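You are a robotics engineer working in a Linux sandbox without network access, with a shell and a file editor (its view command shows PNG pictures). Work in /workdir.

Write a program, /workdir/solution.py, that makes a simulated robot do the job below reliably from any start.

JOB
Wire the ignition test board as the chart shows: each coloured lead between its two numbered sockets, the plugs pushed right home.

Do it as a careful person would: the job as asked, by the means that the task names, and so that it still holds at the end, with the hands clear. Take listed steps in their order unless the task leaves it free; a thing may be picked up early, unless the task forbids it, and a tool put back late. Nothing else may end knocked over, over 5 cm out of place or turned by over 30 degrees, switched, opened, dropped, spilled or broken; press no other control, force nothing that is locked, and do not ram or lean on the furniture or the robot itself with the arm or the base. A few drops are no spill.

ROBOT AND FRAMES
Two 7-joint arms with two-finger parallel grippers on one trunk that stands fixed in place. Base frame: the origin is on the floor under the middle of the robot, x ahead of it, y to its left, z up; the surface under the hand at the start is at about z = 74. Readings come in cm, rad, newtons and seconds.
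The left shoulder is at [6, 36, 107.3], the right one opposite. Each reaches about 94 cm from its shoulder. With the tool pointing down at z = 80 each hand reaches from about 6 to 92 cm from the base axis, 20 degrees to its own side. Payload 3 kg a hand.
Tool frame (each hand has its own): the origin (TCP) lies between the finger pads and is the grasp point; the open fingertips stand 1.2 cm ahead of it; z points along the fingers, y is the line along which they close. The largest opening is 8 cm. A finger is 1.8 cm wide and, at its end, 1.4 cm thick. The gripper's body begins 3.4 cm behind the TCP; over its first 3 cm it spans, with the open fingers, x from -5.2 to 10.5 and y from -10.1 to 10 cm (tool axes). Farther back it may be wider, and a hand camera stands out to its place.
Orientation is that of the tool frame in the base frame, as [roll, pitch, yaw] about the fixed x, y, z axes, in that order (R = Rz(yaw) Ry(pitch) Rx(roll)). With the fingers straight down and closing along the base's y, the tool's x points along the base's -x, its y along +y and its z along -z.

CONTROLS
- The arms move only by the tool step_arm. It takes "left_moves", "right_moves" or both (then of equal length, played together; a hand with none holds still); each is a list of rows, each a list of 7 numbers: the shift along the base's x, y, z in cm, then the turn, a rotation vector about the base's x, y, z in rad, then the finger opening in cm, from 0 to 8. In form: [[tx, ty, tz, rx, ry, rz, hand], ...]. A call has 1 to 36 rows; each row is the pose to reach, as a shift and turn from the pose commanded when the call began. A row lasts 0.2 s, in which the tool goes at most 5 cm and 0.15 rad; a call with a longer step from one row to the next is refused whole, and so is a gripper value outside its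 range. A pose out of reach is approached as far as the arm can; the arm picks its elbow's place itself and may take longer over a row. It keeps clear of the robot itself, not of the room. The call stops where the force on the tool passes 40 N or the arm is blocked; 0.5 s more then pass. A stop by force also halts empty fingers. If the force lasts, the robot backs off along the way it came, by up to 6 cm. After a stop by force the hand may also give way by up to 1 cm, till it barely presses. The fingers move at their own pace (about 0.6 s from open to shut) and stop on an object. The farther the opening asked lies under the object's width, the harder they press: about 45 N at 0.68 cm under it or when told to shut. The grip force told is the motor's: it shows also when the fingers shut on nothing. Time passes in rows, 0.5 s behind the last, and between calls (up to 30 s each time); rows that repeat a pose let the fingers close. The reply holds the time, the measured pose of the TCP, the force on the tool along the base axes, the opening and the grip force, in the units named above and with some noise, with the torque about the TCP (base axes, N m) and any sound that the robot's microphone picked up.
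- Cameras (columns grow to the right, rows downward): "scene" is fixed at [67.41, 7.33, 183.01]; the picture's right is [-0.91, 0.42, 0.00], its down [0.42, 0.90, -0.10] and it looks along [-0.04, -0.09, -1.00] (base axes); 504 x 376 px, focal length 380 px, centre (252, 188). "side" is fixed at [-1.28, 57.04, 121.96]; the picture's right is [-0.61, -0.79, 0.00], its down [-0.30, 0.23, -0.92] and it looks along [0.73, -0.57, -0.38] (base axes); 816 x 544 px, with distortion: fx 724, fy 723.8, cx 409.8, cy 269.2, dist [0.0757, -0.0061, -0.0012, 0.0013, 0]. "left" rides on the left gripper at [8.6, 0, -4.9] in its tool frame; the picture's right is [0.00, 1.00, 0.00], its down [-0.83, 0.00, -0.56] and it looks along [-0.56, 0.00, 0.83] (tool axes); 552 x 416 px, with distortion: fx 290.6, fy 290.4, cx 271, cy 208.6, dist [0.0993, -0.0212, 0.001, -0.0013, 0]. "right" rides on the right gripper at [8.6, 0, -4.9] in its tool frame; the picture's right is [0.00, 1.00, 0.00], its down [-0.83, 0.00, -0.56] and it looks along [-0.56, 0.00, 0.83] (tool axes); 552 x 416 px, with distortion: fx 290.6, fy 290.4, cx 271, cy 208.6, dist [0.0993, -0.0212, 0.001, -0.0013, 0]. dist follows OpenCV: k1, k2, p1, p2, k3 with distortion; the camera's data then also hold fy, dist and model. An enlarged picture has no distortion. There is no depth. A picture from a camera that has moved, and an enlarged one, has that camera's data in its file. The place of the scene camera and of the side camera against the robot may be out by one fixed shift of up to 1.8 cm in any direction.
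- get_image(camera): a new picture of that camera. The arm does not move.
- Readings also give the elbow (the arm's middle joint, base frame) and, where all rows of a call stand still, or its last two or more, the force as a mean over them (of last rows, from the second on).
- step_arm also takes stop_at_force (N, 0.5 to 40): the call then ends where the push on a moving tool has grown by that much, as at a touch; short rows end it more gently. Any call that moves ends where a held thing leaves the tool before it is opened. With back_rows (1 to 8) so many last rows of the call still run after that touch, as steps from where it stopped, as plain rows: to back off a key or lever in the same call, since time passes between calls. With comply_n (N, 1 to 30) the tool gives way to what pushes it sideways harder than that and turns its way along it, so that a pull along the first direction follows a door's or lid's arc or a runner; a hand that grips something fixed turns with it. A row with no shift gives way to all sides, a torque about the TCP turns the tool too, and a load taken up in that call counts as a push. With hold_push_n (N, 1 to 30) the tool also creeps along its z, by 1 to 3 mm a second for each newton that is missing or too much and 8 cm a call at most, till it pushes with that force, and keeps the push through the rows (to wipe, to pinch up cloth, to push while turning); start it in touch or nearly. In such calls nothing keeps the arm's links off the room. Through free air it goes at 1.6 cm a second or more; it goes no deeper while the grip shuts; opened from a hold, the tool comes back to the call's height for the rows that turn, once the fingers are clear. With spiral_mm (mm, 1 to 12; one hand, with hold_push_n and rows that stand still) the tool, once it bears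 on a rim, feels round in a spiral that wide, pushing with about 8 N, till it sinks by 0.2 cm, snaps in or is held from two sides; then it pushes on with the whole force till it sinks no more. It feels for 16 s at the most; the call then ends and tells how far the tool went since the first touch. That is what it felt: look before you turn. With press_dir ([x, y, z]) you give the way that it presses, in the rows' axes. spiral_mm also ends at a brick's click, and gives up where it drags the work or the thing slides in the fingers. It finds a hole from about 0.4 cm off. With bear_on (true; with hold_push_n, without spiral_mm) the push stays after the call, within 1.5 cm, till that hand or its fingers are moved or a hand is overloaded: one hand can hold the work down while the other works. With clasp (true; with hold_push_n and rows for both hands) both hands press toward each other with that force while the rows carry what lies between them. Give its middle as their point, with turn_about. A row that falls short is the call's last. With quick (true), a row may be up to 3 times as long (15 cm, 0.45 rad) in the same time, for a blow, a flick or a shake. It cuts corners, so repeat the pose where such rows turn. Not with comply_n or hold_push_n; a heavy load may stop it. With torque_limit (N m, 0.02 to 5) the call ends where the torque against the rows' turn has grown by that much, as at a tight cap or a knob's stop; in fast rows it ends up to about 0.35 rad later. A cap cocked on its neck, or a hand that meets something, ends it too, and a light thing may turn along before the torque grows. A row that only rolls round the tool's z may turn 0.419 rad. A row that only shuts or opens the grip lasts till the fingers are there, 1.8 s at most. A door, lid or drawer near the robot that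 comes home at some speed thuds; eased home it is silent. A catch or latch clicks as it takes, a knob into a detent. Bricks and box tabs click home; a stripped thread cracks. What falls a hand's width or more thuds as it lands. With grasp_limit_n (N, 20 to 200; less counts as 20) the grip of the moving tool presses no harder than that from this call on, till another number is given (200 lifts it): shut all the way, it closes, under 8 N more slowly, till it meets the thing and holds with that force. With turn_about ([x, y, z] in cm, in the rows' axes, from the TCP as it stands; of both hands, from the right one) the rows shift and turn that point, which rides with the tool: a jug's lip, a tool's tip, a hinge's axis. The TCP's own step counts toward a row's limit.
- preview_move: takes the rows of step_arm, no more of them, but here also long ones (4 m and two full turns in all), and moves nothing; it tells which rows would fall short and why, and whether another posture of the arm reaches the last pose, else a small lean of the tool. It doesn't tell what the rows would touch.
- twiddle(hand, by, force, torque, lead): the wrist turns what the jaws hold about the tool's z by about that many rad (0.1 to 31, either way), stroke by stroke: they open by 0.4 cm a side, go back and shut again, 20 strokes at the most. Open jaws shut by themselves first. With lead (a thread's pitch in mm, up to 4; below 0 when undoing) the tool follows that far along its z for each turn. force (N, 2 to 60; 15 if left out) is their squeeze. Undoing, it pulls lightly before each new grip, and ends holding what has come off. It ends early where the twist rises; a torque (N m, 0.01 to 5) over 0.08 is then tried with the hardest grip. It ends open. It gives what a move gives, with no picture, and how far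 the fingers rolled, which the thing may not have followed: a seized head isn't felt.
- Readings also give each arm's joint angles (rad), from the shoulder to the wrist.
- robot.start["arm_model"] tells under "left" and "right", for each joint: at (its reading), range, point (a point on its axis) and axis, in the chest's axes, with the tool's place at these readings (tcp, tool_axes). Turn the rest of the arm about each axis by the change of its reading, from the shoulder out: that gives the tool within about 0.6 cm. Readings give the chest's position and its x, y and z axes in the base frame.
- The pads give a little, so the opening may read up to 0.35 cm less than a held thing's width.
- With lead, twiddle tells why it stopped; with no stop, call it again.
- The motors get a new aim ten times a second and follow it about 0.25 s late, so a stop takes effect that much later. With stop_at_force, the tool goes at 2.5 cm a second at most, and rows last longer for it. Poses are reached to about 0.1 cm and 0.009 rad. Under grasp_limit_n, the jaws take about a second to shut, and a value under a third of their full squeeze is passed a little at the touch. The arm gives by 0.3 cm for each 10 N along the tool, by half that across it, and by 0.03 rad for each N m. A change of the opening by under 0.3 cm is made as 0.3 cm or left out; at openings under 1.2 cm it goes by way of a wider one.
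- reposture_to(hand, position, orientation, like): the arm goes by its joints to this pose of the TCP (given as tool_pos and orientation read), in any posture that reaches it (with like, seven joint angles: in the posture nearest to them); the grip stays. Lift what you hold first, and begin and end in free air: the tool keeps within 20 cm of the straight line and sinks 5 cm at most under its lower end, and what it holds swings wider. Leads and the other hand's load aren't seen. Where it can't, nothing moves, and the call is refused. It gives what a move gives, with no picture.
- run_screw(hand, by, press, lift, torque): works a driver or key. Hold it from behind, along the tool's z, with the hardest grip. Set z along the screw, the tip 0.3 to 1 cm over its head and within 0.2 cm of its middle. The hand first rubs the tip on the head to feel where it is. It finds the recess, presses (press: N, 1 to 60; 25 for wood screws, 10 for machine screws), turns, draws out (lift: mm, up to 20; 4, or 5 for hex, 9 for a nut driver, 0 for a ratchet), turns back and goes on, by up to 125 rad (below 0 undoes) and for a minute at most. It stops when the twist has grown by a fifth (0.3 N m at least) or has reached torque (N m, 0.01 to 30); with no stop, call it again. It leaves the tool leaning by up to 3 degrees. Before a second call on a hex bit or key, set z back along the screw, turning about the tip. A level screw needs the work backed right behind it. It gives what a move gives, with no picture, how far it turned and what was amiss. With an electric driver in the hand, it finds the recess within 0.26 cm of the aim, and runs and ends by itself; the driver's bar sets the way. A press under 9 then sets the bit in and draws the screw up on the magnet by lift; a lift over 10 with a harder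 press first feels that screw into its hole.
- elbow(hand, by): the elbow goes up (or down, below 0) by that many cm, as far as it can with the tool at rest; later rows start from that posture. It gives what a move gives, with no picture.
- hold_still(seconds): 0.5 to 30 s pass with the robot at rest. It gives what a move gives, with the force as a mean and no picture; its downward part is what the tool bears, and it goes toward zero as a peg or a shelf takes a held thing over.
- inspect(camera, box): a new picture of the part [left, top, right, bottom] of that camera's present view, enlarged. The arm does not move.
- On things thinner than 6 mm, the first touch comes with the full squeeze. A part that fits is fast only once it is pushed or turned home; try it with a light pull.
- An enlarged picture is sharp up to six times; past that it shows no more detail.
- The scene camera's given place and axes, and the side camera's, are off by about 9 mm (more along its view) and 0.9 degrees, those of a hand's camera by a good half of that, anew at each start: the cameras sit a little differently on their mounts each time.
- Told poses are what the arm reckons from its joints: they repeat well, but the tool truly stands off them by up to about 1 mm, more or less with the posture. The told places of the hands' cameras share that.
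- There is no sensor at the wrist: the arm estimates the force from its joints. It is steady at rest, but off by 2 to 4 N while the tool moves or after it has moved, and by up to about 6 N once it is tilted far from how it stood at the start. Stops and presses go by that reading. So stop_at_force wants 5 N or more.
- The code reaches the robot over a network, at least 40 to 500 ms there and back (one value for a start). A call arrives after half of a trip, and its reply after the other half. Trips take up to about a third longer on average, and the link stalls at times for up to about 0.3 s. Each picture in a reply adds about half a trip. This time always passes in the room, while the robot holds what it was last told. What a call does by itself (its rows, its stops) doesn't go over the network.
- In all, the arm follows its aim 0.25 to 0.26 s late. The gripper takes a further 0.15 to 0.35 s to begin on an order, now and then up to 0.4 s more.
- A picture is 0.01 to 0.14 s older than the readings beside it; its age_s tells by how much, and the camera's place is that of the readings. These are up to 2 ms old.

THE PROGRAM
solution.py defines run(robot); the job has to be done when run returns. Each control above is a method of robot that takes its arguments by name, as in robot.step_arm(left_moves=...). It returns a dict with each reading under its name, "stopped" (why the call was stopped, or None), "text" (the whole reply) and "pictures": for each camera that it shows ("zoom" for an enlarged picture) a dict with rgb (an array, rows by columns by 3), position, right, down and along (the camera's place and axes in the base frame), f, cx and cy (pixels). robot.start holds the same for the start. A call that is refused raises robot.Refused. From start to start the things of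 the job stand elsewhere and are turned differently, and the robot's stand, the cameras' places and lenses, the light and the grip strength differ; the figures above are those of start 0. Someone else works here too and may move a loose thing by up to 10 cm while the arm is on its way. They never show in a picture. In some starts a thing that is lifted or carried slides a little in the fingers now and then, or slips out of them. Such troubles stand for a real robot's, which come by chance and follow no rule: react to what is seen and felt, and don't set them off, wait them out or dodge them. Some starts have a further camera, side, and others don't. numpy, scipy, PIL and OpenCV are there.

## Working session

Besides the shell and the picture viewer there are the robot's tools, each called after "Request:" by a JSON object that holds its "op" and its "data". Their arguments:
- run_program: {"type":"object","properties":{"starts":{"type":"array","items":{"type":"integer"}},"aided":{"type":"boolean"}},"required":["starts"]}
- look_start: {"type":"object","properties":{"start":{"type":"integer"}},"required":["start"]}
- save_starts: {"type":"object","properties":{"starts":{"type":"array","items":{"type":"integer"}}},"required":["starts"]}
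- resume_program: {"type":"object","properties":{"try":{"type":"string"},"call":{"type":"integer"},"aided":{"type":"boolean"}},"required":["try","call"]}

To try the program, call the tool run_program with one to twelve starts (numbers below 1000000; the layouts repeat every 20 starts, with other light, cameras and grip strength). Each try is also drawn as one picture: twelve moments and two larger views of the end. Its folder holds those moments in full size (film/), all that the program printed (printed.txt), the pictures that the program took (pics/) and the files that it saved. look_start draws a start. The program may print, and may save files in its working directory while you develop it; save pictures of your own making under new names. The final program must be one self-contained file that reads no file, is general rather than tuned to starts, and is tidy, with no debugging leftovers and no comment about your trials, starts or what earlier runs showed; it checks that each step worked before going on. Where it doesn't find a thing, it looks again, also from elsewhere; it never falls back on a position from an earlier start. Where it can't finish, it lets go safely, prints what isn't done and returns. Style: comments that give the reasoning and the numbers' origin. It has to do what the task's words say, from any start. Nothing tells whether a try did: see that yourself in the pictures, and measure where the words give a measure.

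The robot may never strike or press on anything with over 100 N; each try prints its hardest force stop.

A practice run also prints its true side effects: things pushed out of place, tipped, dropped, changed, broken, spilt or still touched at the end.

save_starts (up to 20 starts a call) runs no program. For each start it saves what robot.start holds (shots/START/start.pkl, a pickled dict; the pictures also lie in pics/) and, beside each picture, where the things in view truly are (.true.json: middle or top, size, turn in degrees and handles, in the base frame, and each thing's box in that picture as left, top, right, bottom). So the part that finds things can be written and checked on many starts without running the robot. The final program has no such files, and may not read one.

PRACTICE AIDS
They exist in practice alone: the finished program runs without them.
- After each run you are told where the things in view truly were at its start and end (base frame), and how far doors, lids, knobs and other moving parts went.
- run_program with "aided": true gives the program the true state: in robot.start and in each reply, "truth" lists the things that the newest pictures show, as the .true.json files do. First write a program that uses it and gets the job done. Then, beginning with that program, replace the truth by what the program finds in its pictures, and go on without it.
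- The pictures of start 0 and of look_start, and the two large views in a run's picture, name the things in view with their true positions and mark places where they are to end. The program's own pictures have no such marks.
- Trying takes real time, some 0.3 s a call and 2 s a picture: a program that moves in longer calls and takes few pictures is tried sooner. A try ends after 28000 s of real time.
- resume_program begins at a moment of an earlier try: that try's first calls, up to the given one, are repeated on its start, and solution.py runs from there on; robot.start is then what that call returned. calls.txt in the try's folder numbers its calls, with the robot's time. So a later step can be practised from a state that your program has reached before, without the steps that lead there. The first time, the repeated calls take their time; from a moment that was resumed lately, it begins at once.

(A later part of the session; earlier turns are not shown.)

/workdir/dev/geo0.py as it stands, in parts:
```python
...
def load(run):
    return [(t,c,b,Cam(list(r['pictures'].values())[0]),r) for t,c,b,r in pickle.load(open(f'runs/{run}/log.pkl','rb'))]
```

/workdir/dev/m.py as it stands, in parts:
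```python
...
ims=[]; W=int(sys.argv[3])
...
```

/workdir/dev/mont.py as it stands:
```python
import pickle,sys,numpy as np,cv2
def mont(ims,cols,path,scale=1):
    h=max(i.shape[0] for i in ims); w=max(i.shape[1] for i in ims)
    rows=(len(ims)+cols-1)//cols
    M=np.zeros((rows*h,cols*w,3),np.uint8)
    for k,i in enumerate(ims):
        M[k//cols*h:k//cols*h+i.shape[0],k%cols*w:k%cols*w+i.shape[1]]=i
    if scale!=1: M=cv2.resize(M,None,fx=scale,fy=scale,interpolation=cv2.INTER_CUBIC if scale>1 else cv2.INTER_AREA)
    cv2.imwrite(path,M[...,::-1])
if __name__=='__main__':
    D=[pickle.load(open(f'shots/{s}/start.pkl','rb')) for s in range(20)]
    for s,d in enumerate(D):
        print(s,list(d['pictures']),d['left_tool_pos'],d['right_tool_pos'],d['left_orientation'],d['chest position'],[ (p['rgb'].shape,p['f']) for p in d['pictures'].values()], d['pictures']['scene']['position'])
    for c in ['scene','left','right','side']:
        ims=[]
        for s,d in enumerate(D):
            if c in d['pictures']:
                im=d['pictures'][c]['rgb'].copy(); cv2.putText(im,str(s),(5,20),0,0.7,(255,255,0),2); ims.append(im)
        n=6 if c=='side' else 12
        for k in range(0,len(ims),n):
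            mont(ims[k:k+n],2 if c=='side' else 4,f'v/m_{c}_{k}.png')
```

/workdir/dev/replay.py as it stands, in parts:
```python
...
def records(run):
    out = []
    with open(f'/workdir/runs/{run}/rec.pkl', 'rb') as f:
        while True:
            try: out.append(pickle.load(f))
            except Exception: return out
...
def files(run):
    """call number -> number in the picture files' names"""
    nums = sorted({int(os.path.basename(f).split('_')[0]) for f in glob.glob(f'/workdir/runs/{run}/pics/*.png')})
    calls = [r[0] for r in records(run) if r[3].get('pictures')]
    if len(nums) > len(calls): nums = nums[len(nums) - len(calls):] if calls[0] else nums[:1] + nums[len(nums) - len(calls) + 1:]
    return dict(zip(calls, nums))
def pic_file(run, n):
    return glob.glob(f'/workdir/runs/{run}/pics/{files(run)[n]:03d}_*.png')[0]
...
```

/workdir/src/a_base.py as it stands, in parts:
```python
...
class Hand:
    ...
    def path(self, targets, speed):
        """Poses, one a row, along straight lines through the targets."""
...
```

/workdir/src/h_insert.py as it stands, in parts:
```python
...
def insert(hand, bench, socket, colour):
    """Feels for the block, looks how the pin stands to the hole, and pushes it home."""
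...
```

View /workdir/runs/013_start5/film.png

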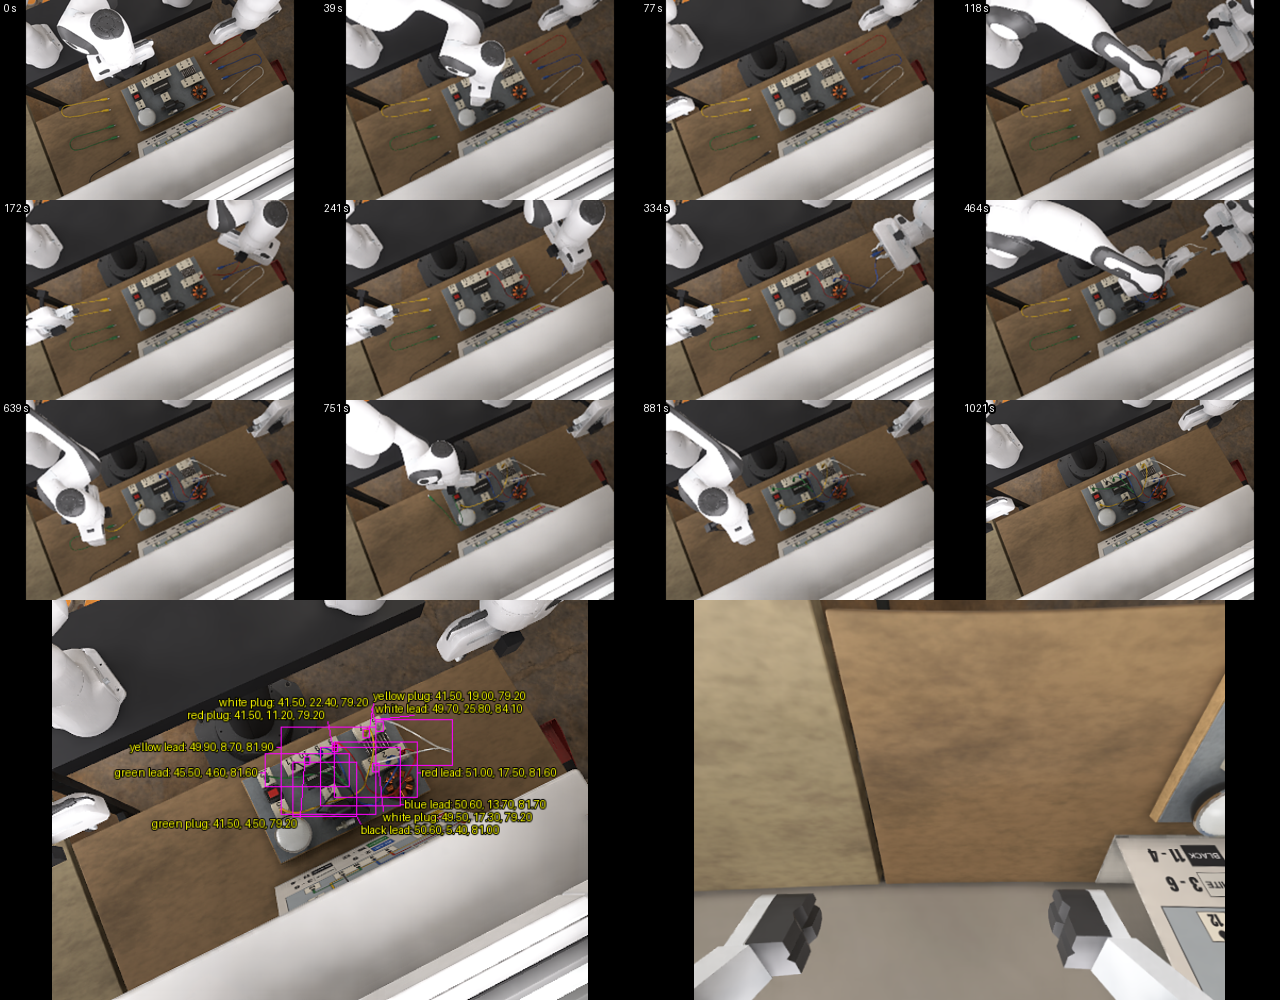

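```bash
cd /workdir; cat > dev/sl.py <<'E'
"""short log: sl.py run start [from_call to_call] [tags to drop]"""
import sys,re
run,st=sys.argv[1:3]; a=int(sys.argv[3]) if len(sys.argv)>3 else 0; b=int(sys.argv[4]) if len(sys.argv)>4 else 1e9
keep=sys.argv[5:] 
n=0
for l in open(f'/workdir/runs/{run}_start{st}/my.txt'):
    m=re.match(r'\[(\d+) (\d+)s\] (\S+)',l)
    if m: n=int(m[1])
    if not a<=n<=b: continue
    if m and keep and m[3] not in keep: continue
    l=l.replace('array','').replace('np.float64','').replace(', dtype=float32','')
    l=re.sub(r'(-?\d+\.\d\d)\d+',r'\1',l); l=re.sub(r'\s+',' ',l).replace(' ,',',').replace('[ ','[').replace(', ',',').replace('([','[').replace('])',']')
    print(l[:230])
E
python3 dev/sl.py 013 0 30 2000 | grep -vE '\] (meet|pin|regripped|landing|close|picked|grasps) '
```

```text
[31 57s] fits [1. 1. 1. 1. 1. 1. 1. 1. 1. 1. 1. 1.] [0. 0.13 0. 0. 0. 0. 0. 0. 0.13 0. 0. 0. ] 
The chart says: {'red': [1,8],'blue': [2,9],'yellow': [5,7],'green': [10,12],'white': [3,6],'black': [4,11]} 
[36 66s] plugs red [([57.85,20.09,256.5,0.,0. ],[0.97,0.99]),([52.74,21.16,257.25,0.,0. ],[nan,0.99])] [0.79,0.98,0.79,0.98,0.58,0.58] [[52.7,21.2,74.6],90),[57.8,20.2,74.6],90)] 
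[36 66s] plugs blue [([66.73,20.5,294.,0.,0. ],[0.95,0.98]),([71.49,22.69,294.,0.,0. ],[0.95,0.98])] [0.96,0.96,0.96,0.96,0.59] [[66.7,20.6,74.6],90),[71.5,22.7,74.6],90)] 
[36 66s] plugs yellow [] [] [[55.6,-32.3,74.6],90),[60.6,-30.8,74.6],90)] 
[36 66s] plugs green [] [] [[68.2,-32.0,74.6],90),[73.4,-32.6,74.6],90)] 
[36 66s] plugs white [([83.66,24.16,280.5,0.,0. ],[0.97,1. ]),([78.5,23.15,281.25,0.,0. ],[nan,1.])] [0.98,0.98,0.8,0.79,0.8,0.56,0.57,0.5] [[78.5,23.2,74.6],90),[83.6,24.2,74.6],90)] 
[36 66s] plugs black [] [0.54,0.54,0.51,0.5,0.51,0.35] [] 
[41 78s] plugs red [] [] [[52.7,21.2,74.6],90),[57.8,20.2,74.6],90)] 
[41 78s] plugs blue [] [] [[66.7,20.6,74.6],90),[71.5,22.7,74.6],90)] 
[41 78s] plugs yellow [([55.67,-32.21,107.25,0.,0. ],[0.92,0.98]),([60.58,-30.68,108.75,0.,0. ],[0.88,0.87])] [0.87,0.95,0.87,0.93,0.95,0.51,0.58,0.57] [[55.6,-32.3,74.6],90),[60.6,-30.8,74.6],90)] 
[41 78s] plugs green [([68.27,-31.94,84.,0.,0. ],[0.99,0.99]),([73.48,-32.51,84.,0.,0. ],[nan,0.99])] [0.8,0.99,0.8,0.99,0.62,0.58,0.55] [[68.2,-32.0,74.6],90),[73.4,-32.6,74.6],90)] 
[41 78s] plugs white [] [] [[78.5,23.2,74.6],90),[83.6,24.2,74.6],90)] 
[41 78s] plugs black [([81.14,-31.61,101.25,0.,0. ],[0.92,0.85]),([86.2,-30.65,104.25,0.,0. ],[nan,0.92])] [0.76,0.76,0.89,0.88,0.6,0.44,0.58,0.0] [] 
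[41 78s] share left ['red','blue','white'] 
[46 89s] plugs red [([57.89,20.12,255.,7.5,0. ],[0.97,0.98]),([52.7,21.17,257.25,0.,0. ],[nan,0.99])] [0.8,0.98,0.8,0.98,0.58] [[52.7,21.2,74.6],90),[57.8,20.2,74.6],90)] 
[67 131s] yaws 1 12 [(-0.63,40),(-0.52,30),(-0.52,50)] 
[70 138s] tip [0.03 -0.03 -0. ] [0.1 -0.00 0.17] 0.0 0.60 1.05 [[49.3,18.5,56.5],2),[64.1,10.9,80.1],0)] 
[71 140s] body {'red': 1.0} -1.11 
[76 146s] push True [-0.03 -0.00 -0.92 ] 0.99 0.66 [-4.7 2.4 4.1] 1.05 [[49.8,18.0,55.3],2),[63.5,11.4,79.2],0)] 
[82 156s] plugs red [([63.78,23.3,70.5,10.5,0. ],[0.98,0.99])] [0.98,0.98] [[49.0,21.8,50.2],1),[63.8,23.4,74.8],83)] 
[101 198s] yaws 8 12 [(-0.63,40),(-0.52,30),(-0.41,20)] 
[104 205s] tip [-0.03 -0.04 -0. ] [0.04 0.03 -0.03] 0.12 0.59 1.09 [[49.9,-0.5,50.7],2),[56.0,-2.0,80.1],1)] 
[105 207s] body {'red': 1.0} -1.15 
[108 211s] push True [-0.01 0.01 -0.97 ] 0.95 0.68 [-1.8 0.3 0.3] 1.09 [[49.9,0.4,50.6],2),[55.5,-1.4,79.2],1)] 
[114 220s] plugs blue [([70.91,22.53,330.,0.,0. ],[0.94,0.96]),([67.77,19.78,336.,0.,0. ],[0.94,0.95])] [0.94,0.95,0.95,0.94,0.59] [[67.8,19.8,74.6],90),[70.9,22.6,74.6],90)] 
[135 263s] yaws 2 12 [(-0.51,40),(-0.16,50),(0.37,-50)] 
[138 270s] tip [-0.00 -0.06 -0. ] [0.08 0.01 0.04] 0.0 0.65 1.09 [[49.4,14.6,56.0],2),[64.1,7.5,80.1],1)] 
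[139 271s] body {'blue': 1.0} -0.99 
[143 276s] push True [-0.02 -0.02 -0.97 ] 0.96 0.63 [-2. -0.3 1.7] 1.09 [[49.8,14.3,54.8],2),[63.5,8.0,79.2],1)] 
[149 285s] plugs blue [([63.62,19.84,77.25,-4.5,0. ],[0.95,0.97])] [0.96,0.96] [[48.9,18.6,50.1],1),[63.6,20.0,74.6],90)] 
[158 306s] elbow left 10.08 5.0 [-0.35,0.32,0.61,1.99,-0.23,0.89,-1.18] 
[169 328s] yaws 9 12 [(-0.51,40),(0.37,-50),(0.48,-60)] 
[172 336s] tip [-0.03 -0.03 -0. ] [-0.03 -0.01 -0.05] -0.62 0.65 1.09 [[50.5,0.9,51.2],3),[56.1,-5.5,80.1],1)] 
[173 338s] body {'blue': 1.0} -0.90 
[178 343s] push True [0.03 -0.02 -0.91 ] 0.93 0.63 [-0.3 -0.7 -0.5] 1.09 [[50.2,1.1,50.1],3),[55.5,-4.8,79.2],2)] 
[184 353s] plugs white [([83.63,24.17,279.,0.,0. ],[0.98,0.99]),([78.47,23.18,280.5,0.,0. ],[nan,1.])] [0.98,0.8,0.8,0.96,0.98,0.65,0.58,0.43] [[78.5,23.2,74.6],90),[83.6,24.2,74.6],90)] 
[188 363s] cord [76.81 43.02 75.30] ((30.00),(0.0)) 0.26 [-0.2 -1.4 -0.9] 
[196 382s] plugs white [([66.23,19.16,266.25,9.,0. ],[0.97,0.97]),([61.11,20.28,270.75,10.5,0. ],[0.96,0.96])] [0.96,0.97,0.95,0.96,0.64,0.65] [[61.1,20.3,74.6],90),[66.2,19.2,74.6],90)] 
[217 423s] yaws 6 12 [(-0.63,40),(-0.52,30),(-0.52,50)] 
[220 430s] tip [-0.02 -0.02 -0. ] [-0.03 0.01 0.26] 0.37 0.64 1.1 [[49.3,13.6,49.1],2),[56.1,9.1,80.1],1)] 
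[221 433s] body {'plain': 1.0} -0.18 
[225 438s] push True [-0.03 -0.04 -0.95 ] 0.96 0.63 [0.3 0. -3.1] 1.1 [[49.0,13.6,48.1],2),[55.5,9.7,79.2],1)] 
[231 447s] plugs white [([52.97,19.24,191.25,18.,0. ],[nan,0.95])] [0.78,0.77,0.61] [[52.9,19.4,74.6],90),[55.5,9.8,79.3],4)] 
[253 489s] yaws 3 12 [(-0.16,50),(0.37,-50),(0.48,-60)] 
[256 497s] tip [-0.03 -0.04 -0. ] [-0.1 0.00 0.04] -0.37 0.66 1.09 [[64.1,4.1,80.1],0),[55.5,9.8,79.3],3)] 
[257 499s] body {'plain': 1.0} -0.18 
[261 504s] push True [0.02 -0.04 -0.97 ] 0.96 0.63 [-0.1 -0.2 -1.3] 1.09 [[63.5,4.6,79.2],0),[55.5,9.8,79.3],3)] 
[265 514s] share right ['yellow','green','black'] 
[270 522s] plugs yellow [([55.69,-32.23,107.25,-1.5,0. ],[0.93,0.98]),([60.67,-30.71,107.25,-1.5,0.09],[0.91,0.92])] [0.91,0.95,0.92,0.93,0.95,0.92,0.51,0.54] [[55.6,-32.3,74.6],90),[60.6,-30.8,74.6],90)] 
[291 565s] yaws 5 12 [(-0.1,-10),(-0.08,0),(0.12,10)] 
[294 573s] tip [0.11 0.01 -0. ] [0.10 0.01 0.10] 0.0 0.64 1.09 [[63.7,-17.2,80.1],0),[72.1,-45.8,74.8],81)] 
[295 575s] body {'yellow': 1.0} -1.06 
[300 581s] push True [-0.01 -0.00 -0.96 ] 0.96 0.61 [0.9 -0.4 0.7] 1.09 [[63.5,-18.0,79.2],1),[72.1,-45.8,74.8],81)] 
[306 590s] plugs yellow [([72.55,-45.7,280.5,4.5,0.03],[0.96,0.95])] [0.96,0.96,0.52,0.46,0.48,0.53,0.48,0.48] [[63.5,-18.0,79.2],1),[72.5,-45.8,74.7],87)] 
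[327 639s] yaws 7 12 [(-0.32,-40),(0.37,50),(0.38,40)] 
[330 647s] tip [0.15 -0.04 -0. ] [0.02 0.05 0.11] -0.37 0.59 1.09 [[63.5,-18.0,79.2],0),[55.9,7.0,80.1],1)] 
[331 650s] body {'yellow': 1.0} -1.18 
[334 654s] push True [-0.01 -0. -0.96 ] 1.01 0.59 [-1.8 -0.9 -0.2] 1.09 [[63.5,-18.0,79.2],0),[55.5,6.3,79.2],0)] 
[340 663s] plugs green [([68.29,-31.88,83.25,0.,0. ],[0.99,0.99]),([73.44,-32.33,79.5,1.5,0. ],[nan,0.99])] [0.8,0.99,0.99,0.79,0.8,0.58,0.57] [[68.2,-32.0,74.6],90),[73.3,-32.5,74.6],90)] 
[361 705s] yaws 12 12 [(-0.39,-20),(-0.3,-10),(-0.19,0)] 
[364 713s] tip [0.09 0.00 -0. ] [0.06 0.05 0.17] -0.75 0.63 1.1 [[55.8,-17.2,80.1],0),[58.9,-45.4,74.6],90)] 
[365 715s] body {'green': 1.0} -1.43 
[368 719s] push True [0.00 0.00 -0.97 ] 0.98 0.54 [0.3 -1.4 1.6] 1.1 [[55.5,-18.0,79.2],0),[58.7,-45.4,74.6],90)] 
[374 728s] plugs green [([58.94,-45.37,274.5,0.,0. ],[0.99,0.99])] [0.99,0.99,0.6,0.6,0.59,0.45] [[55.5,-18.0,79.2],0),[58.9,-45.4,74.6],90)] 
[395 773s] yaws 10 12 [(-0.52,-50),(-0.32,-40),(0.37,50)] 
[398 781s] tip [0.09 -0.03 -0. ] [0.07 0.05 0.07] 0.37 0.60 1.09 [[55.5,-18.0,79.2],0),[56.1,-7.7,80.1],1)] 
[399 783s] body {'green': 1.0} -1.65 
[404 789s] push True [-0.01 -0.01 -0.93 ] 0.95 0.60 [-1.8 -1.1 1.2] 1.09 [[55.5,-18.0,79.2],0),[55.5,-8.2,79.2],1)] 
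[410 799s] plugs black [([80.84,-31.91,118.5,-24.,0. ],[0.88,0.86]),([86.18,-30.68,105.,0.,0. ],[nan,0.92])] [0.76,0.87,0.75,0.87,0.87,0.76,0.47,0.55] [] 
black lead: the black lead cannot be got at 
[410 799s] TROUBLE [67.56 -29.79 91.97] 7.97 
[414 806s] plugs black [([81.12,-31.62,101.25,0.,0. ],[0.9,0.85]),([86.16,-30.68,105.,0.,0. ],[nan,0.9])] [0.75,0.87,0.75,0.87,0.6,0.61,0.47,0.54] [] 
[418 817s] cord [84.38 -48.31 75.54] ((-19.99),(19.99)) 0.09 [1.1 0.3 0.7] 
black lead: the fingers missed the black cord 
[418 817s] TROUBLE [84.37 -48.33 75.51] 0.09 
[424 828s] plugs black [([80.88,-32.16,84.,0.,0. ],[0.89,0.86]),([85.69,-28.52,102.,0.,0. ],[nan,0.83])] [0.71,0.87,0.71,0.87,0.71,0.87,0.0,0.6] [] 
[428 838s] cord [82.61 -45.97 75.30] ((-19.99),(0.0)) 0.15 [0.2 0.7 -1.5] 
[436 856s] plugs black [([57.54,-37.27,105.75,-3.,0. ],[0.64,0.63])] [0.6,0.64,0.6,0.64,0.61,0.6,0.6,0.53] [] 
[457 897s] yaws 11 12 [(-0.52,-50),(-0.32,-40),(0.37,50)] 
[460 905s] tip [0.08 -0.08 -0. ] [0.07 -0.00 -0.01] 1.12 0.63 1.09 [] 
[461 907s] body {'plain': 1.0} -1.89 
[466 913s] push True [-0.04 -0.00 -0.95 ] 1.01 0.64 [-0.9 -1.8 0.8] 1.09 [] 
[472 923s] plugs black [] [0.61,0.55,0.61,0.57,0.51,0.51,0.5,0.0] [] 
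[476 927s] plugs black [] [0.56,0.5,0.52,0.57,0.51,0.48,0.53,0.58] [] 
[480 938s] unplug 1.09 0.03 
[484 949s] yaws 11 12 [(-0.52,-50),(-0.32,-40),(0.37,50)] 
[487 955s] tip [0.07 -0.01 -0. ] [-0.05 0.05 0.02] 1.37 0.59 1.07 [] 
[488 958s] body {'plain': 1.0} -1.96 
[493 963s] push True [-0.03 -0.01 -0.92 ] 0.99 0.63 [2.1 -1.5 -0.3] 1.05 [] 
[499 973s] plugs black [([62.17,-37.96,278.25,1.5,0. ],[0.71,0.63])] [0.67,0.63,0.66,0.55,0.48] [] 
[520 1017s] yaws 4 12 [(0.23,0)] 
[523 1025s] tip [0.13 0.01 -0. ] [0.11 0.04 -0.03] 0.12 0.53 1.09 [] 
[524 1027s] body {'plain': 1.0} -1.74 
[527 1031s] push True [-0.01 0.02 -0.94 ] 0.92 0.63 [1.4 0. -0.2] 1.07 [] 
[536 1049s] empty {1,2} 
[541 1057s] empty set() 
[546 1067s] plugs red [] [] [[49.2,0.4,49.5],2),[55.5,-1.4,79.2],0)] 
[546 1067s] plugs blue [] [] [[49.8,1.4,50.0],3),[55.5,-4.8,79.2],1)] 
[551 1076s] plugs red [] [] [[49.2,0.4,49.5],2),[55.5,-1.4,79.2],0)] 
[551 1076s] plugs blue [] [] [[49.8,1.4,50.0],3),[55.5,-4.8,79.2],1)] 
[551 1076s] share left ['red','blue'] 
[556 1085s] plugs red [] [] [[49.2,0.4,49.5],2),[55.5,-1.4,79.2],0)] 
[560 1088s] plugs red [] [0.51] [[49.2,0.4,49.5],2),[55.5,-1.4,79.2],0)] 
[564 1098s] unplug 1.07 0.04 
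[568 1109s] yaws 8 12 [(-0.31,40),(0.2,0),(0.36,-40)] 
[571 1115s] tip [-0.04 -0.02 -0. ] [-0.02 0.03 -0.00] 0.0 0.62 1.09 [[58.8,33.7,75.0],68),[56.1,-2.0,80.1],0)] 
[572 1118s] body {'red': 1.0} -1.35 
[576 1123s] push True [-0.00 0.00 -0.94 ] 0.95 0.48 [-1.5 2.5 -2.2] 1.09 [[58.8,32.8,74.6],90),[55.5,-1.4,79.2],0)] 
[582 1132s] plugs red [([58.76,32.81,95.25,1.5,0. ],[0.99,0.99])] [0.99,0.99,0.57] [[58.8,32.8,74.6],90),[55.5,-1.4,79.2],0)] 
[603 1176s] yaws 1 12 [(-0.52,50),(-0.4,20),(-0.22,10)] 
[606 1184s] tip [-0.16 -0.02 -0. ] [-0.02 0.00 0.12] 1.12 0.6 1.09 [[64.1,11.0,80.1],1),[55.5,-1.4,79.2],0)] 
[607 1186s] body {'red': 0.86} -0.95 
[610 1190s] push True [0.13 -0.06 -0.95 ] -0.08 0.49 [3.2 -2.6 -2.1] 1.09 [[63.5,11.4,79.2],1),[55.5,-1.4,79.2],0)] 
[616 1200s] plugs blue [] [] [[48.7,-2.0,47.8],3),[55.4,-4.8,79.2],2)] 
[620 1204s] plugs blue [] [] [[48.7,-2.0,47.8],3),[55.4,-4.8,79.2],2)] 
[624 1214s] unplug 1.12 0.14 
[628 1225s] yaws 9 12 [(-0.31,40),(0.37,-50),(0.48,-60)] 
[631 1232s] tip [-0.04 -0.04 -0. ] [-0.04 -0.01 -0.04] -0.62 0.62 1.09 [[55.6,25.2,74.6],90),[56.1,-5.4,80.1],1)] 
[632 1234s] body {'blue': 1.0} -1.06 
[637 1239s] push True [-0.01 0.01 -0.98 ] 0.98 0.65 [0.1 -0.8 -2.2] 1.09 [[55.4,25.3,74.6],90),[55.5,-4.8,79.2],0)] 
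[643 1249s] plugs blue [([55.19,25.2,66.,0.,0. ],[0.95,0.98])] [0.97,0.97,0.57,0.5] [[55.2,25.4,74.6],90),[55.5,-4.8,79.2],1)] 
[662 1291s] yaws 2 12 [(-0.31,40),(-0.16,50),(0.37,-50)] 
[665 1298s] tip None [-0.08 -0.00 0.06] 0.62 0.57 1.09 [[64.0,7.4,80.1],1),[55.5,-4.8,79.2],1)] 
[666 1300s] yaws 2 12 [(0.37,-50),(0.48,-60),(0.57,-40)] 
[669 1308s] tip None [-0.02 0.01 0.06] -4.87 0.40 1.09 [[64.1,8.5,80.1],1),[55.5,-4.8,79.2],1)] 
[670 1310s] yaws 2 12 [(0.69,40),(0.84,50),(1.03,-110)] 
[673 1317s] tip None [-0.06 0.05 0.02] 0.0 0.54 1.09 [[64.0,7.4,80.1],1),[55.5,-4.8,79.2],1)] 
[674 1319s] body {'blue': 1.0} -1.25 
[679 1325s] push True [-0.01 -0.01 -0.99 ] 0.05 0.48 [-1.6 0.5 0.8] 1.09 [[63.5,8.0,79.2],1),[55.5,-4.8,79.2],1)] 
[683 1335s] share right [] 
[688 1344s] empty {2} 
[693 1352s] empty set() 
[698 1361s] plugs blue [] [] [[63.5,8.1,79.2],3),[55.5,-4.8,79.2],1)] 
[703 1370s] plugs blue [] [] [[63.5,8.1,79.2],3),[55.5,-4.8,79.2],1)] 
[703 1370s] share left ['blue'] 
[708 1379s] plugs blue [] [] [[63.5,8.1,79.2],3),[55.5,-4.8,79.2],1)] 
[712 1382s] plugs blue [] [0.52] [[63.5,8.1,79.2],3),[55.5,-4.8,79.2],1)] 
[716 1392s] unplug 1.09 0.04 
[720 1403s] yaws 9 12 [(-0.31,40),(0.37,-50),(0.48,-60)] 
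[723 1410s] tip [-0.02 -0.02 -0. ] [0.07 0.02 -0.00] -0.75 0.63 1.09 [[62.4,16.5,74.6],90),[56.1,-5.4,80.1],0)] 
[724 1412s] body {'blue': 1.0} -1.07 
[728 1417s] push True [-0.01 0.00 -0.93 ] 0.96 0.65 [-0.6 0.8 -1.6] 1.09 [[62.3,16.5,74.6],90),[55.5,-4.8,79.2],0)] 
[734 1426s] plugs blue [([62.36,16.48,315.75,0.,0. ],[0.95,0.97])] [0.96,0.96] [[62.3,16.5,74.6],90),[55.5,-4.8,79.2],0)] 
[738 1436s] unplug 1.09 0.02 
[742 1447s] yaws 9 12 [(-0.31,40),(0.37,-50),(0.48,-60)] 
[745 1454s] tip [-0.04 -0.02 -0. ] [-0.02 0.04 0.00] -1.0 0.63 1.09 [[60.5,18.4,74.7],88),[56.0,-5.4,80.1],0)] 
[746 1457s] body {'blue': 1.0} -1.1 
[751 1462s] push True [0.01 0.00 -0.94 ] 0.96 0.65 [-0.1 -2.1 -0.9] 1.09 [[60.5,18.4,74.7],88),[55.5,-4.8,79.2],1)] 
[757 1472s] plugs blue [([60.43,18.34,-8.25,3.,0. ],[0.96,0.89])] [0.92,0.93,0.56] [[60.5,18.4,74.7],87),[55.5,-4.8,79.2],1)] 
[776 1510s] yaws 2 12 [(-0.31,40),(-0.16,50),(0.37,-50)] 
[779 1517s] tip [0.00 -0.03 -0. ] [-0.04 0.01 0.16] 0.0 0.57 1.09 [[64.0,7.4,80.1],1),[55.5,-4.8,79.2],1)] 
[780 1519s] body {'plain': 1.0} -0.83 
blue lead: the plug in the hand is not blue 
[780 1519s] TROUBLE [63.93 7.4 81.22] 1.09 
[789 1534s] plugs blue [([67.26,25.77,229.5,0.,0. ],[0.97,0.98])] [0.98,0.98,0.98] [[67.2,25.8,74.6],90),[60.5,2.3,77.9],28)] 
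[808 1569s] yaws 2 12 [(-0.31,40),(-0.16,50),(0.37,-50)] 
[811 1576s] tip [0.03 -0.05 -0. ] [0.05 0.02 0.06] 8.62 0.5 1.09 [[64.1,7.5,80.1],1),[63.6,0.6,76.7],78)] 
[812 1580s] body {'blue': 1.0} -1.50 
[812 1580s] yaws 2 20.62 [(0.76,-60),(1.01,-70),(1.31,-100)] 
[815 1588s] tip [0.07 -0.07 -0. ] [0.08 -0.00 0.01] -7.12 0.56 1.09 [[64.0,8.6,80.1],8),[63.7,-0.4,76.5],90)] 
[816 1591s] body {'blue': 0.81} -1.81 
[816 1591s] yaws 2 13.5 [(0.56,-60),(0.63,-50),(0.91,-70)] 
[819 1595s] tip [0.03 -0.05 -0. ] [0. -0.02 0. ] -1.12 0.59 1.09 [[64.1,8.5,80.1],2),[63.7,-0.4,76.5],90)] 
[820 1597s] body {'blue': 1.0} -1.76 
[825 1603s] push True [0.05 -0.03 -0.93 ] 0.93 0.60 [1.7 -1.2 -2.1] 1.09 [[63.5,8.0,79.2],1),[63.7,-0.8,76.5],90)] 
[829 1613s] share right [] 
[834 1622s] empty {1,2,9,11} 
[839 1630s] empty {9} 
Not done: no plug in sockets [1,2,9,11] 
cpu 94.1 
```

```bash
cd /workdir; cat > dev/ft.py <<'E'
"""first troubles: ft.py run start n_troubles n_before"""
import sys,re
run,st,nt,nb=sys.argv[1],sys.argv[2],int(sys.argv[3]),int(sys.argv[4]); pat=sys.argv[5] if len(sys.argv)>5 else ' lead:'
L=[]
for l in open(f'/workdir/runs/{run}_start{st}/my.txt'):
    l=l.replace('array','').replace('np.float64','').replace(', dtype=float32','')
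    l=re.sub(r'(-?\d+\.\d\d)\d+',r'\1',l); l=re.sub(r'\s+',' ',l).replace(' ,',',').replace('[ ','[').replace(', ',',').replace('([','[').replace('])',']')
    L.append(l[:200])
idx=[i for i,l in enumerate(L) if re.search(pat,l)][:nt]
show=sorted({j for i in idx for j in range(max(0,i-nb),min(len(L),i+2))})
last=-1
for j in show:
    if j!=last+1: print('...')
    print(L[j]); last=j
E
for s in 1 3; do echo "=== $s"; python3 dev/ft.py 013 $s 3 5; done; echo "=== 4"; python3 dev/ft.py 013 4 2 12
```

```text
=== 1
...
[379 839s] elbow right 13.48 4.67 [-0.18,-0.37,0.37,2.86,-0.50,0.77,-1.00] 
[382 841s] plugs green [([50.23,-47.65,290.25,0.,0. ],[0.93,nan])] [0.77,0.77,0.49] [[33.1,-17.5,79.2],1),[50.8,-47.7,75.0],69)] 
[382 841s] grasps [((-0.68),0)] 0 
[382 841s] landing 6.83 0.00 0.83 
[384 850s] close [50.23 -47.65 289.87 0. 0. ] [0.93 nan 0. ] [50.23 -47.65 74.59] [[33.1,-17.5,79.2],1),[53.6,-47.0,75.0],68)] 
green lead: the green plug is not where it was seen 
[384 850s] TROUBLE [50.12 -47.56 78.76] 3.82 
...
[395 874s] picked 0.09 1.06 [56.25 -44.08 75.33] [2.2 1.4 -1.7] 
[398 883s] elbow left 10.89 4.30 [1.50,-0.13,-1.88,2.50,1.18,1.67,-0.97] 
[400 887s] meet [41.06 -29.35 95.99] [[33.1,-17.5,79.2],1),[41.2,-32.9,96.0],87)] 
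[402 890s] pin 0.0 [-3. 2.3 3. ] [3. -2.4 -1.3] 1.06 
[405 895s] pin 0.0 [-1.4 1.9 3.7] [3.5 -2.5 -1.3] 1.06 
green lead: the other hand did not get the pin 
[406 897s] TROUBLE [41.14 -31.74 96.71] 1.06 
...
[517 1140s] picked 0.05 1.06 [50.39 -33.35 75.32] [5.2 -0.2 -0.4] 
[521 1151s] meet [41.06 -24.12 95.99] [] 
[523 1155s] pin 0.41 [-1.7 1.7 4.8] [3. -0.5 -4.5] 1.06 
[528 1167s] regripped 1.08 [2.3 0. -1.7] [-0.7 1.6 3.6] 0.04 
[530 1173s] yaws 4 12 [] 
black lead: there is no room at socket 4 with the plug held like this 
[530 1173s] TROUBLE [41.09 -27.13 96.03] 1.08 
=== 3
...
[366 686s] elbow right -22.00 -0.25 [-0.05,-0.23,-0.01,2.75,-0.77,0.74,-1.01] 
[369 688s] plugs green [] [0.5,0.54,0.54,0.54] [[31.0,-30.0,74.6],90),[36.1,-25.0,79.3],4)] 
[373 692s] plugs green [([31.06,-30.08,159.75,0.,0. ],[nan,0.99])] [0.79,0.59] [[31.0,-30.0,74.6],90),[36.1,-25.0,79.3],4)] 
[373 692s] grasps [((-0.65),0)] 0 
[373 692s] landing 6.93 0.00 1.43 
green lead: the right hand cannot reach [31. -30. 79.] 
[374 700s] TROUBLE [31.58 -30.09 79.4 ] 4.4 
[377 707s] elbow right 28.31 2.36 [-0.37,-0.24,0.31,2.76,-0.67,0.69,-1.09] 
[380 709s] plugs green [] [0.55,0.57] [[29.6,-30.2,74.6],90),[36.1,-24.8,79.3],1)] 
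[384 712s] plugs green [([29.98,-30.47,180.,-6.,0.22],[nan,0.92])] [0.76,0.56,0.54,0.53,0.58] [[29.6,-30.2,74.6],90),[36.1,-24.8,79.3],1)] 
[384 712s] grasps [((-0.18),0)] 1 
[384 712s] landing 6.93 0.0 1.43 
green lead: the right hand cannot reach [30. -30. 79.] 
[385 719s] TROUBLE [31.71 -30.43 80.53] 3.85 
...
[519 968s] picked 0.01 1.07 [42.42 -45.49 75.29] [0.6 -0.3 1.1] 
[523 978s] meet [45.25 -31.53 96.01] [] 
[525 981s] pin 0.41 [-1.9 -0.3 3.5] [-0.3 1.4 1.2] 1.07 
[530 991s] regripped 1.11 [0.2 3.3 0.1] [-2.5 0.1 2.1] 0.05 
[532 996s] yaws 4 12 [] 
black lead: there is no room at socket 4 with the plug held like this 
[532 996s] TROUBLE [45.27 -34.45 96.07] 1.11 
=== 4
...
[460 938s] grasps [] 0 
[460 938s] landing 0.51 0.02 0.51 
[464 953s] unplug 1.22 0.06 
[468 966s] yaws 5 12 [(-0.1,0),(-0.03,-10),(0.05,10)] 
[471 973s] tip [0.10 -0.01 -0. ] [-0.08 0.12 0.03] 1.0 0.59 1.19 [[41.6,-33.0,61.7],1),[60.8,-21.2,80.1],2)] 
[472 975s] body {'yellow': 1.0} -1.11 
[477 982s] push True [0.03 0.07 -0.93 ] 0.89 0.63 [0.5 2.4 0.8] 1.19 [[41.7,-32.5,61.2],0),[61.0,-22.2,79.2],4)] 
[483 991s] plugs yellow [] [0.56,0.56,0.55,0.57,0.56,0.54] [[41.8,-32.2,60.8],1),[60.9,-22.1,79.2],4)] 
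[487 996s] plugs yellow [] [0.55,0.54,0.52,0.54,0.56,0.53] [[41.8,-32.2,60.8],1),[60.9,-22.1,79.2],4)] 
[487 996s] grasps [] 0 
[487 996s] landing 0.51 0.02 0.51 
[491 1010s] unplug 1.19 0.03 
yellow lead: right hand: stopped in row 5 (right hand): the force on the tool passed its limit at 43 N (the readings are from after the stop); the commanded pose is now the measured one 
[492 1012s] TROUBLE [61.08 -22.06 82.33] 0.32 
[501 1028s] plugs yellow [] [0.39,0.4,0.39] [[42.4,-43.7,64.8],7),[59.9,-35.4,89.9],29)] 
[505 1032s] plugs yellow [] [0.5,0.0,0.0,0.61,0.56,0.48,0.61,0.57] [[42.9,-41.8,65.1],6),[55.0,-30.5,92.8],29)] 
[505 1032s] grasps [] 1 
[505 1032s] landing 4.51 0.05 0.51 
[509 1043s] unplug 0.38 1.70 
yellow lead: the plug in socket 5 could not be taken 
[510 1044s] TROUBLE [60.54 -22.9 91.37] 0.38 
```

```bash
cd /workdir; grep -h "yaws 4 12" runs/013_start*/my.txt | cut -d' ' -f3- | sort | uniq -c; echo; grep -h " body {'plain" runs/013_start*/my.txt | awk '{printf "%.1f\n",$NF}' | sort -n | uniq -c | tr '\n' ' '; echo; grep -h " empty " runs/013_start*/my.txt | cut -d' ' -f3- | tr '\n' ';'
```

```text
      1 yaws 4 12 [(0.23, 0)]
      1 yaws 4 12 [(0.24, 0)]
     58 yaws 4 12 []

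      1 -2.2       4 -2.1      25 -2.0      44 -1.9      45 -1.8      33 -1.7      18 -1.6       2 -1.2       2 -1.1       4 -1.0      12 -0.9      13 -0.8       5 -0.7       4 -0.6       3 -0.5       6 -0.3      15 -0.2       5 -0.1       1 -0.0       1 0.0 
empty {1, 2};empty set();empty {2};empty set();empty {1, 2, 9, 11};empty {9};empty {9, 4};empty {4};empty {4};empty {8, 4};empty {4};empty {4};empty {4};empty {9, 4};empty {4};empty {8, 4};empty {8, 4};empty {8, 4};empty set();empty set();empty set();empty set();empty set();empty set();empty set();empty set();empty set();empty set();empty set();empty set();empty {3, 4, 9};empty {9, 4};empty {3, 4};empty {8, 4};empty {4};empty {4};empty {4};empty {4};empty {4};empty {4};empty {4};empty {4};empty set();empty set();empty set();empty set();empty set();empty set();empty set();empty set();empty {4};empty {4};empty {4};empty {4};empty {4};empty {4};empty {3, 4, 6, 8};empty {8, 3, 4};empty {1, 3, 4, 8};empty {8, 4};empty set();empty set();empty {1, 4, 7, 10, 11};empty {4, 5, 7, 10, 11, 12};empty {1, 4, 7, 10, 11};empty {4, 5, 7, 10, 11, 12};empty {1, 4, 7, 10, 11};empty {4, 5, 7, 10, 11, 12};
```

```bash
cd /workdir; cat > dev/far.py <<'E'
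import sys; sys.path.insert(0,'dev')
from replay import *
run=sys.argv[1]
import re
for d in sorted(glob.glob(f'runs/{run}_start*'),key=lambda s:int(s.split('start')[1])):
    name=d[5:]; o,ax,*_=pickle.load(open(d+'/cal.pkl','rb')); R=records(name); L=open(d+'/my.txt').read().split('\n')
    out=[]; done=set(); state=None; land=None
    for l in L:
        m=re.match(r'\[(\d+) \d+s\] (\S+) (.*)',l)
        if not m: continue
        n=int(m[1])
        if m[2]=='plugs': col=m[3].split()[0]
        if m[2]=='landing' and col not in done: land=float(m[3].split()[0])
        if m[2]=='push' and col not in done and m[3].startswith('True'): done.add(col); state=col
        if m[2]=='plugs' and state==col:
            state=None
            T=R[n][3].get('truth') or []
            P=[t for t in T if t['name']==col+' plug' and abs(t['centre'][2]-79.2)>.3]
            if P:
                c=np.array(P[0]['centre'])-o; out.append(f"{col[0]}:{land:.0f}->({c[0]:.0f},{abs(c[1]):.0f},{c[2]+4:.0f})")
            else:
                mm=re.search(r'array\(\[ *([-\d.]+), *([-\d.]+)',l)
                out.append(f"k:{land:.0f}->({float(mm[1])-o[0]:.0f},{abs(float(mm[2])-o[1]):.0f})" if mm else 'k:?')
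    print(name[9:].rjust(3),o[:2].round(0),' '.join(out))
E
python3 dev/far.py 013; for s in 9 11 13; do echo "=== $s"; python3 dev/ft.py 013 $s 2 6; done
```

```text
  0 [55. -5.] r:2->(-6,27,-24) b:7->(-7,23,-24) w:7->(-3,24,1) y:6->(17,41,1) g:7->(3,41,1) k:?
  1 [32. -4.] r:4->(-4,24,1) b:4->(2,41,1) w:7->(6,40,1) y:1->(9,45,1) g:7->(19,43,1) k:7->(18,29)
  3 [ 36. -12.] r:4->(11,39,1) b:5->(4,41,1) w:7->(-4,42,1) y:1->(-0,33,1) g:7->(-5,18,1) k:?
  4 [52. -9.] r:6->(-7,22,-20) b:6->(13,47,0) w:7->(24,29,0) y:1->(-10,22,-14)
  5 [42.  8.] r:3->(11,37,1) b:3->(4,36,1) w:7->(7,41,1) y:3->(0,37,1) g:7->(-2,24,1) k:7->(5,28)
  6 [43.  2.] r:3->(4,41,1) b:3->(3,37,1) w:7->(-3,33,1) y:4->(5,42,1) g:7->(2,43,1) k:7->(-2,36)
  7 [32.  5.] r:1->(-7,22,-18) b:7->(8,40,1) y:7->(1,25,1) g:7->(-5,20,1) k:? w:5->(17,34,1)
  9 [46. -4.] r:7->(11,22,1) b:7->(18,37,1) w:7->(8,41,1)
 11 [37. -3.] r:3->(1,42,1) b:7->(11,39,1) w:7->(22,30,1) y:7->(12,41,1) g:7->(2,24,1) k:7->(4,29)
 12 [ 32. -10.] r:4->(9,49,1) b:4->(6,33,1) w:7->(27,23,1) y:7->(17,41,1) g:7->(18,36,1) k:7->(14,28)
 13 [36. -7.] r:5->(2,43,1) b:5->(14,46,1) w:7->(-1,38,1) y:2->(5,41,1) g:7->(10,38,1) k:7->(1,29)
 15 [ 36. -15.] r:7->(17,48,1) b:7->(12,39,1) w:7->(4,43,1) y:7->(8,39,1) g:7->(19,34,1) k:7->(20,26)
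=== 9
...
[282 515s] plugs yellow [([44.12,-29.74,104.25,0.,0. ],[0.96,0.99]),([49.14,-28.33,98.25,-1.5,0. ],[0.94,0.97])] [0.95,0.97,0.95,0.97,0.54,0.57,0.55,0.57] [[44.1,-29.9,74.6],90),[49.1,-28.5,74.6],90)]
[282 515s] grasps [((-0.97),0),((-0.95),1)] 0 
[282 515s] landing 2.30 0.03 2.30 
[284 519s] close [44.11 -29.72 104.62 0. 0. ] [0.96 0.98 1. ] [44.11 -29.72 74.54] [[44.1,-29.9,74.6],90),[49.1,-28.5,74.6],90)] 
[288 524s] picked -0.00 1.08 [44.14 -29.88 75.2 ] [0.8 -1.4 -0.3] 
[293 537s] elbow left 20.54 1.34 [2.20,-0.06,-2.60,2.48,1.21,1.76,-0.99] 
yellow lead: the left hand cannot reach [55. -25. 96.] 
[294 541s] TROUBLE [54.63 -30.95 96.6 ] 1.08 
[304 556s] plugs yellow [([53.01,-37.88,61.5,9.,0.03],[0.92,0.96])] [0.94,0.94,0.46,0.53,0.55,0.55,0.48,0.55] [[52.9,-38.0,74.7],85),[40.3,-56.8,74.6],90)] 
[304 556s] grasps [((-0.87),0)] 1 
[304 556s] landing 9.80 0.03 2.30 
[306 561s] close [52.97 -37.88 62.62 6. 0.05 ] [0.91 0.95 1. ] [52.97 -37.88 74.72] [[52.9,-38.0,74.7],85),[40.3,-56.8,74.6],90)] 
[310 566s] picked 0.05 1.08 [52.99 -38.09 75.47] [1.8 -0.9 4.4] 
[315 578s] elbow left 29.77 7.54 [1.38,-0.24,-1.76,2.50,1.12,1.59,-0.94] 
yellow lead: the left hand cannot reach [55. -25. 96.] 
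[316 582s] TROUBLE [54.65 -30.94 96.57] 1.08 
=== 11
...
[312 624s] landing 7.07 0.0 1.07 
[315 633s] close [48.53 -44.82 269.25 0.5 0. ] [0.87 0.89 0.97] [48.53 -44.82 74.65] [[45.2,-16.5,79.2],1),[48.6,-44.7,74.6],90)] 
[319 639s] picked 0.04 1.08 [48.55 -44.74 75.37] [0.1 -0.9 0.4] 
[324 652s] meet [45.74 -28.47 96.03] [[45.2,-16.5,79.2],1),[45.7,-31.0,95.8],114)] 
[326 655s] pin 0.39 [0.1 2.8 4.2] [1.2 -0.4 -6.3] 1.06 
[331 667s] regripped 0.0 [1. 2. 0.4] [1.7 -0.4 -1.8] 0.08 
yellow lead: the plug could not be taken from behind 
[333 673s] TROUBLE [45.73 -31.36 96.09] 0.0 
yellow lead: right hand: stopped in row 9 (right hand): the arm was blocked; the commanded pose is now the measured one 
[335 677s] TROUBLE [45.11 -32.6 95.25] 7.95 
=== 13
...
[185 348s] landing 6.78 0.00 1.78 
[189 359s] cord [65.41 37.29 75.55 ] ((0.0),(19.99)) 0.18 [-0.4 -1.9 -1.3] 
[197 377s] plugs white [([41.16,17.4,270.,0.,0. ],[0.93,0.98]),([43.81,17.66,263.25,0.,0. ],[0.93,0.97])] [0.95,0.88,0.96,0.95,0.69,0.5,0.58,0.5] [[41.1,17.3,74.6],90),[43.8,17.7,74.6],90)] 
[197 377s] grasps [((-0.74),0),((-0.76),1)] 0 
[197 377s] landing 5.78 0.02 1.78 
[199 381s] close [43.83 17.72 263.62 5. 0. ] [0.93 0.96 0.94] [43.83 17.72 74.72] [[41.1,17.3,74.6],90),[43.8,17.7,74.6],90)] 
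white lead: something is under the fingers 
[202 384s] TROUBLE [43.92 17.88 76.44] 2.26 
[207 389s] plugs white [([43.82,17.73,263.25,0.,0. ],[0.92,0.98]),([41.16,17.4,270.,0.,0. ],[0.93,0.97])] [0.95,0.95,0.95,0.95,0.9,0.58,0.49,0.49] [[41.1,17.3,74.6],90),[43.8,17.7,74.6],90)] 
[207 389s] grasps [((-0.76),0),((-0.73),1)] 1 
[207 389s] landing 5.78 0.02 1.78 
[209 393s] close [43.83 17.74 263.62 8. 0. ] [0.96 0.96 0.95] [43.83 17.74 74.78] [[41.1,17.3,74.6],90),[43.8,17.7,74.6],90)] 
white lead: something is under the fingers 
[212 397s] TROUBLE [43.97 17.86 76.44] 2.29 
```

```bash
cd /workdir; cat dev/m.py; cat > dev/farpics.py <<'E'
import sys; sys.path.insert(0,'dev')
from replay import *
import re
run=sys.argv[1]; cols=sys.argv[2].split(','); ims=[]
for st in sys.argv[3:]:
    name=f'{run}_start{st}'; R=records(name); L=open(f'runs/{name}/my.txt').read().split('\n'); done=set(); state=None
    for l in L:
        m=re.match(r'\[(\d+) \d+s\] (\S+) (.*)',l)
        if not m: continue
        n=int(m[1])
        if m[2]=='plugs': col=m[3].split()[0]
        if m[2]=='push' and col not in done and m[3].startswith('True'): done.add(col); state=col
        if m[2]=='plugs' and state==col:
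            state=None
            if col in cols:
                k=[r[0] for r in R[:n+1] if r[3].get('pictures')][-2]
                im=cv2.resize(cv2.imread(pic_file(name,k)),(400,301),interpolation=cv2.INTER_AREA); cv2.putText(im,f'{st} {col}',(5,15),0,.5,(255,255,0),1); ims.append(im)
while len(ims)%4: ims.append(ims[0]*0)
cv2.imwrite('v/a.png',np.vstack([np.hstack(ims[i:i+4]) for i in range(0,len(ims),4)]))
E
python3 dev/farpics.py 013 red,blue,white,green 0 1 7 12
```

```text
import sys,cv2,numpy as np
sys.path.insert(0,'dev')
from mont import mont
# usage: m.py out cols width files...
ims=[]; W=int(sys.argv[3])
for f in sys.argv[4:]:
    im=cv2.imread(f)[...,::-1].copy(); s=W/im.shape[1]; im=cv2.resize(im,None,fx=s,fy=s,interpolation=cv2.INTER_AREA if s<1 else cv2.INTER_CUBIC); cv2.putText(im,f.split('/')[-1][:-4],(3,12),0,0.45,(255,255,0),1); ims.append(im)
mont(ims,int(sys.argv[2]),sys.argv[1])
```

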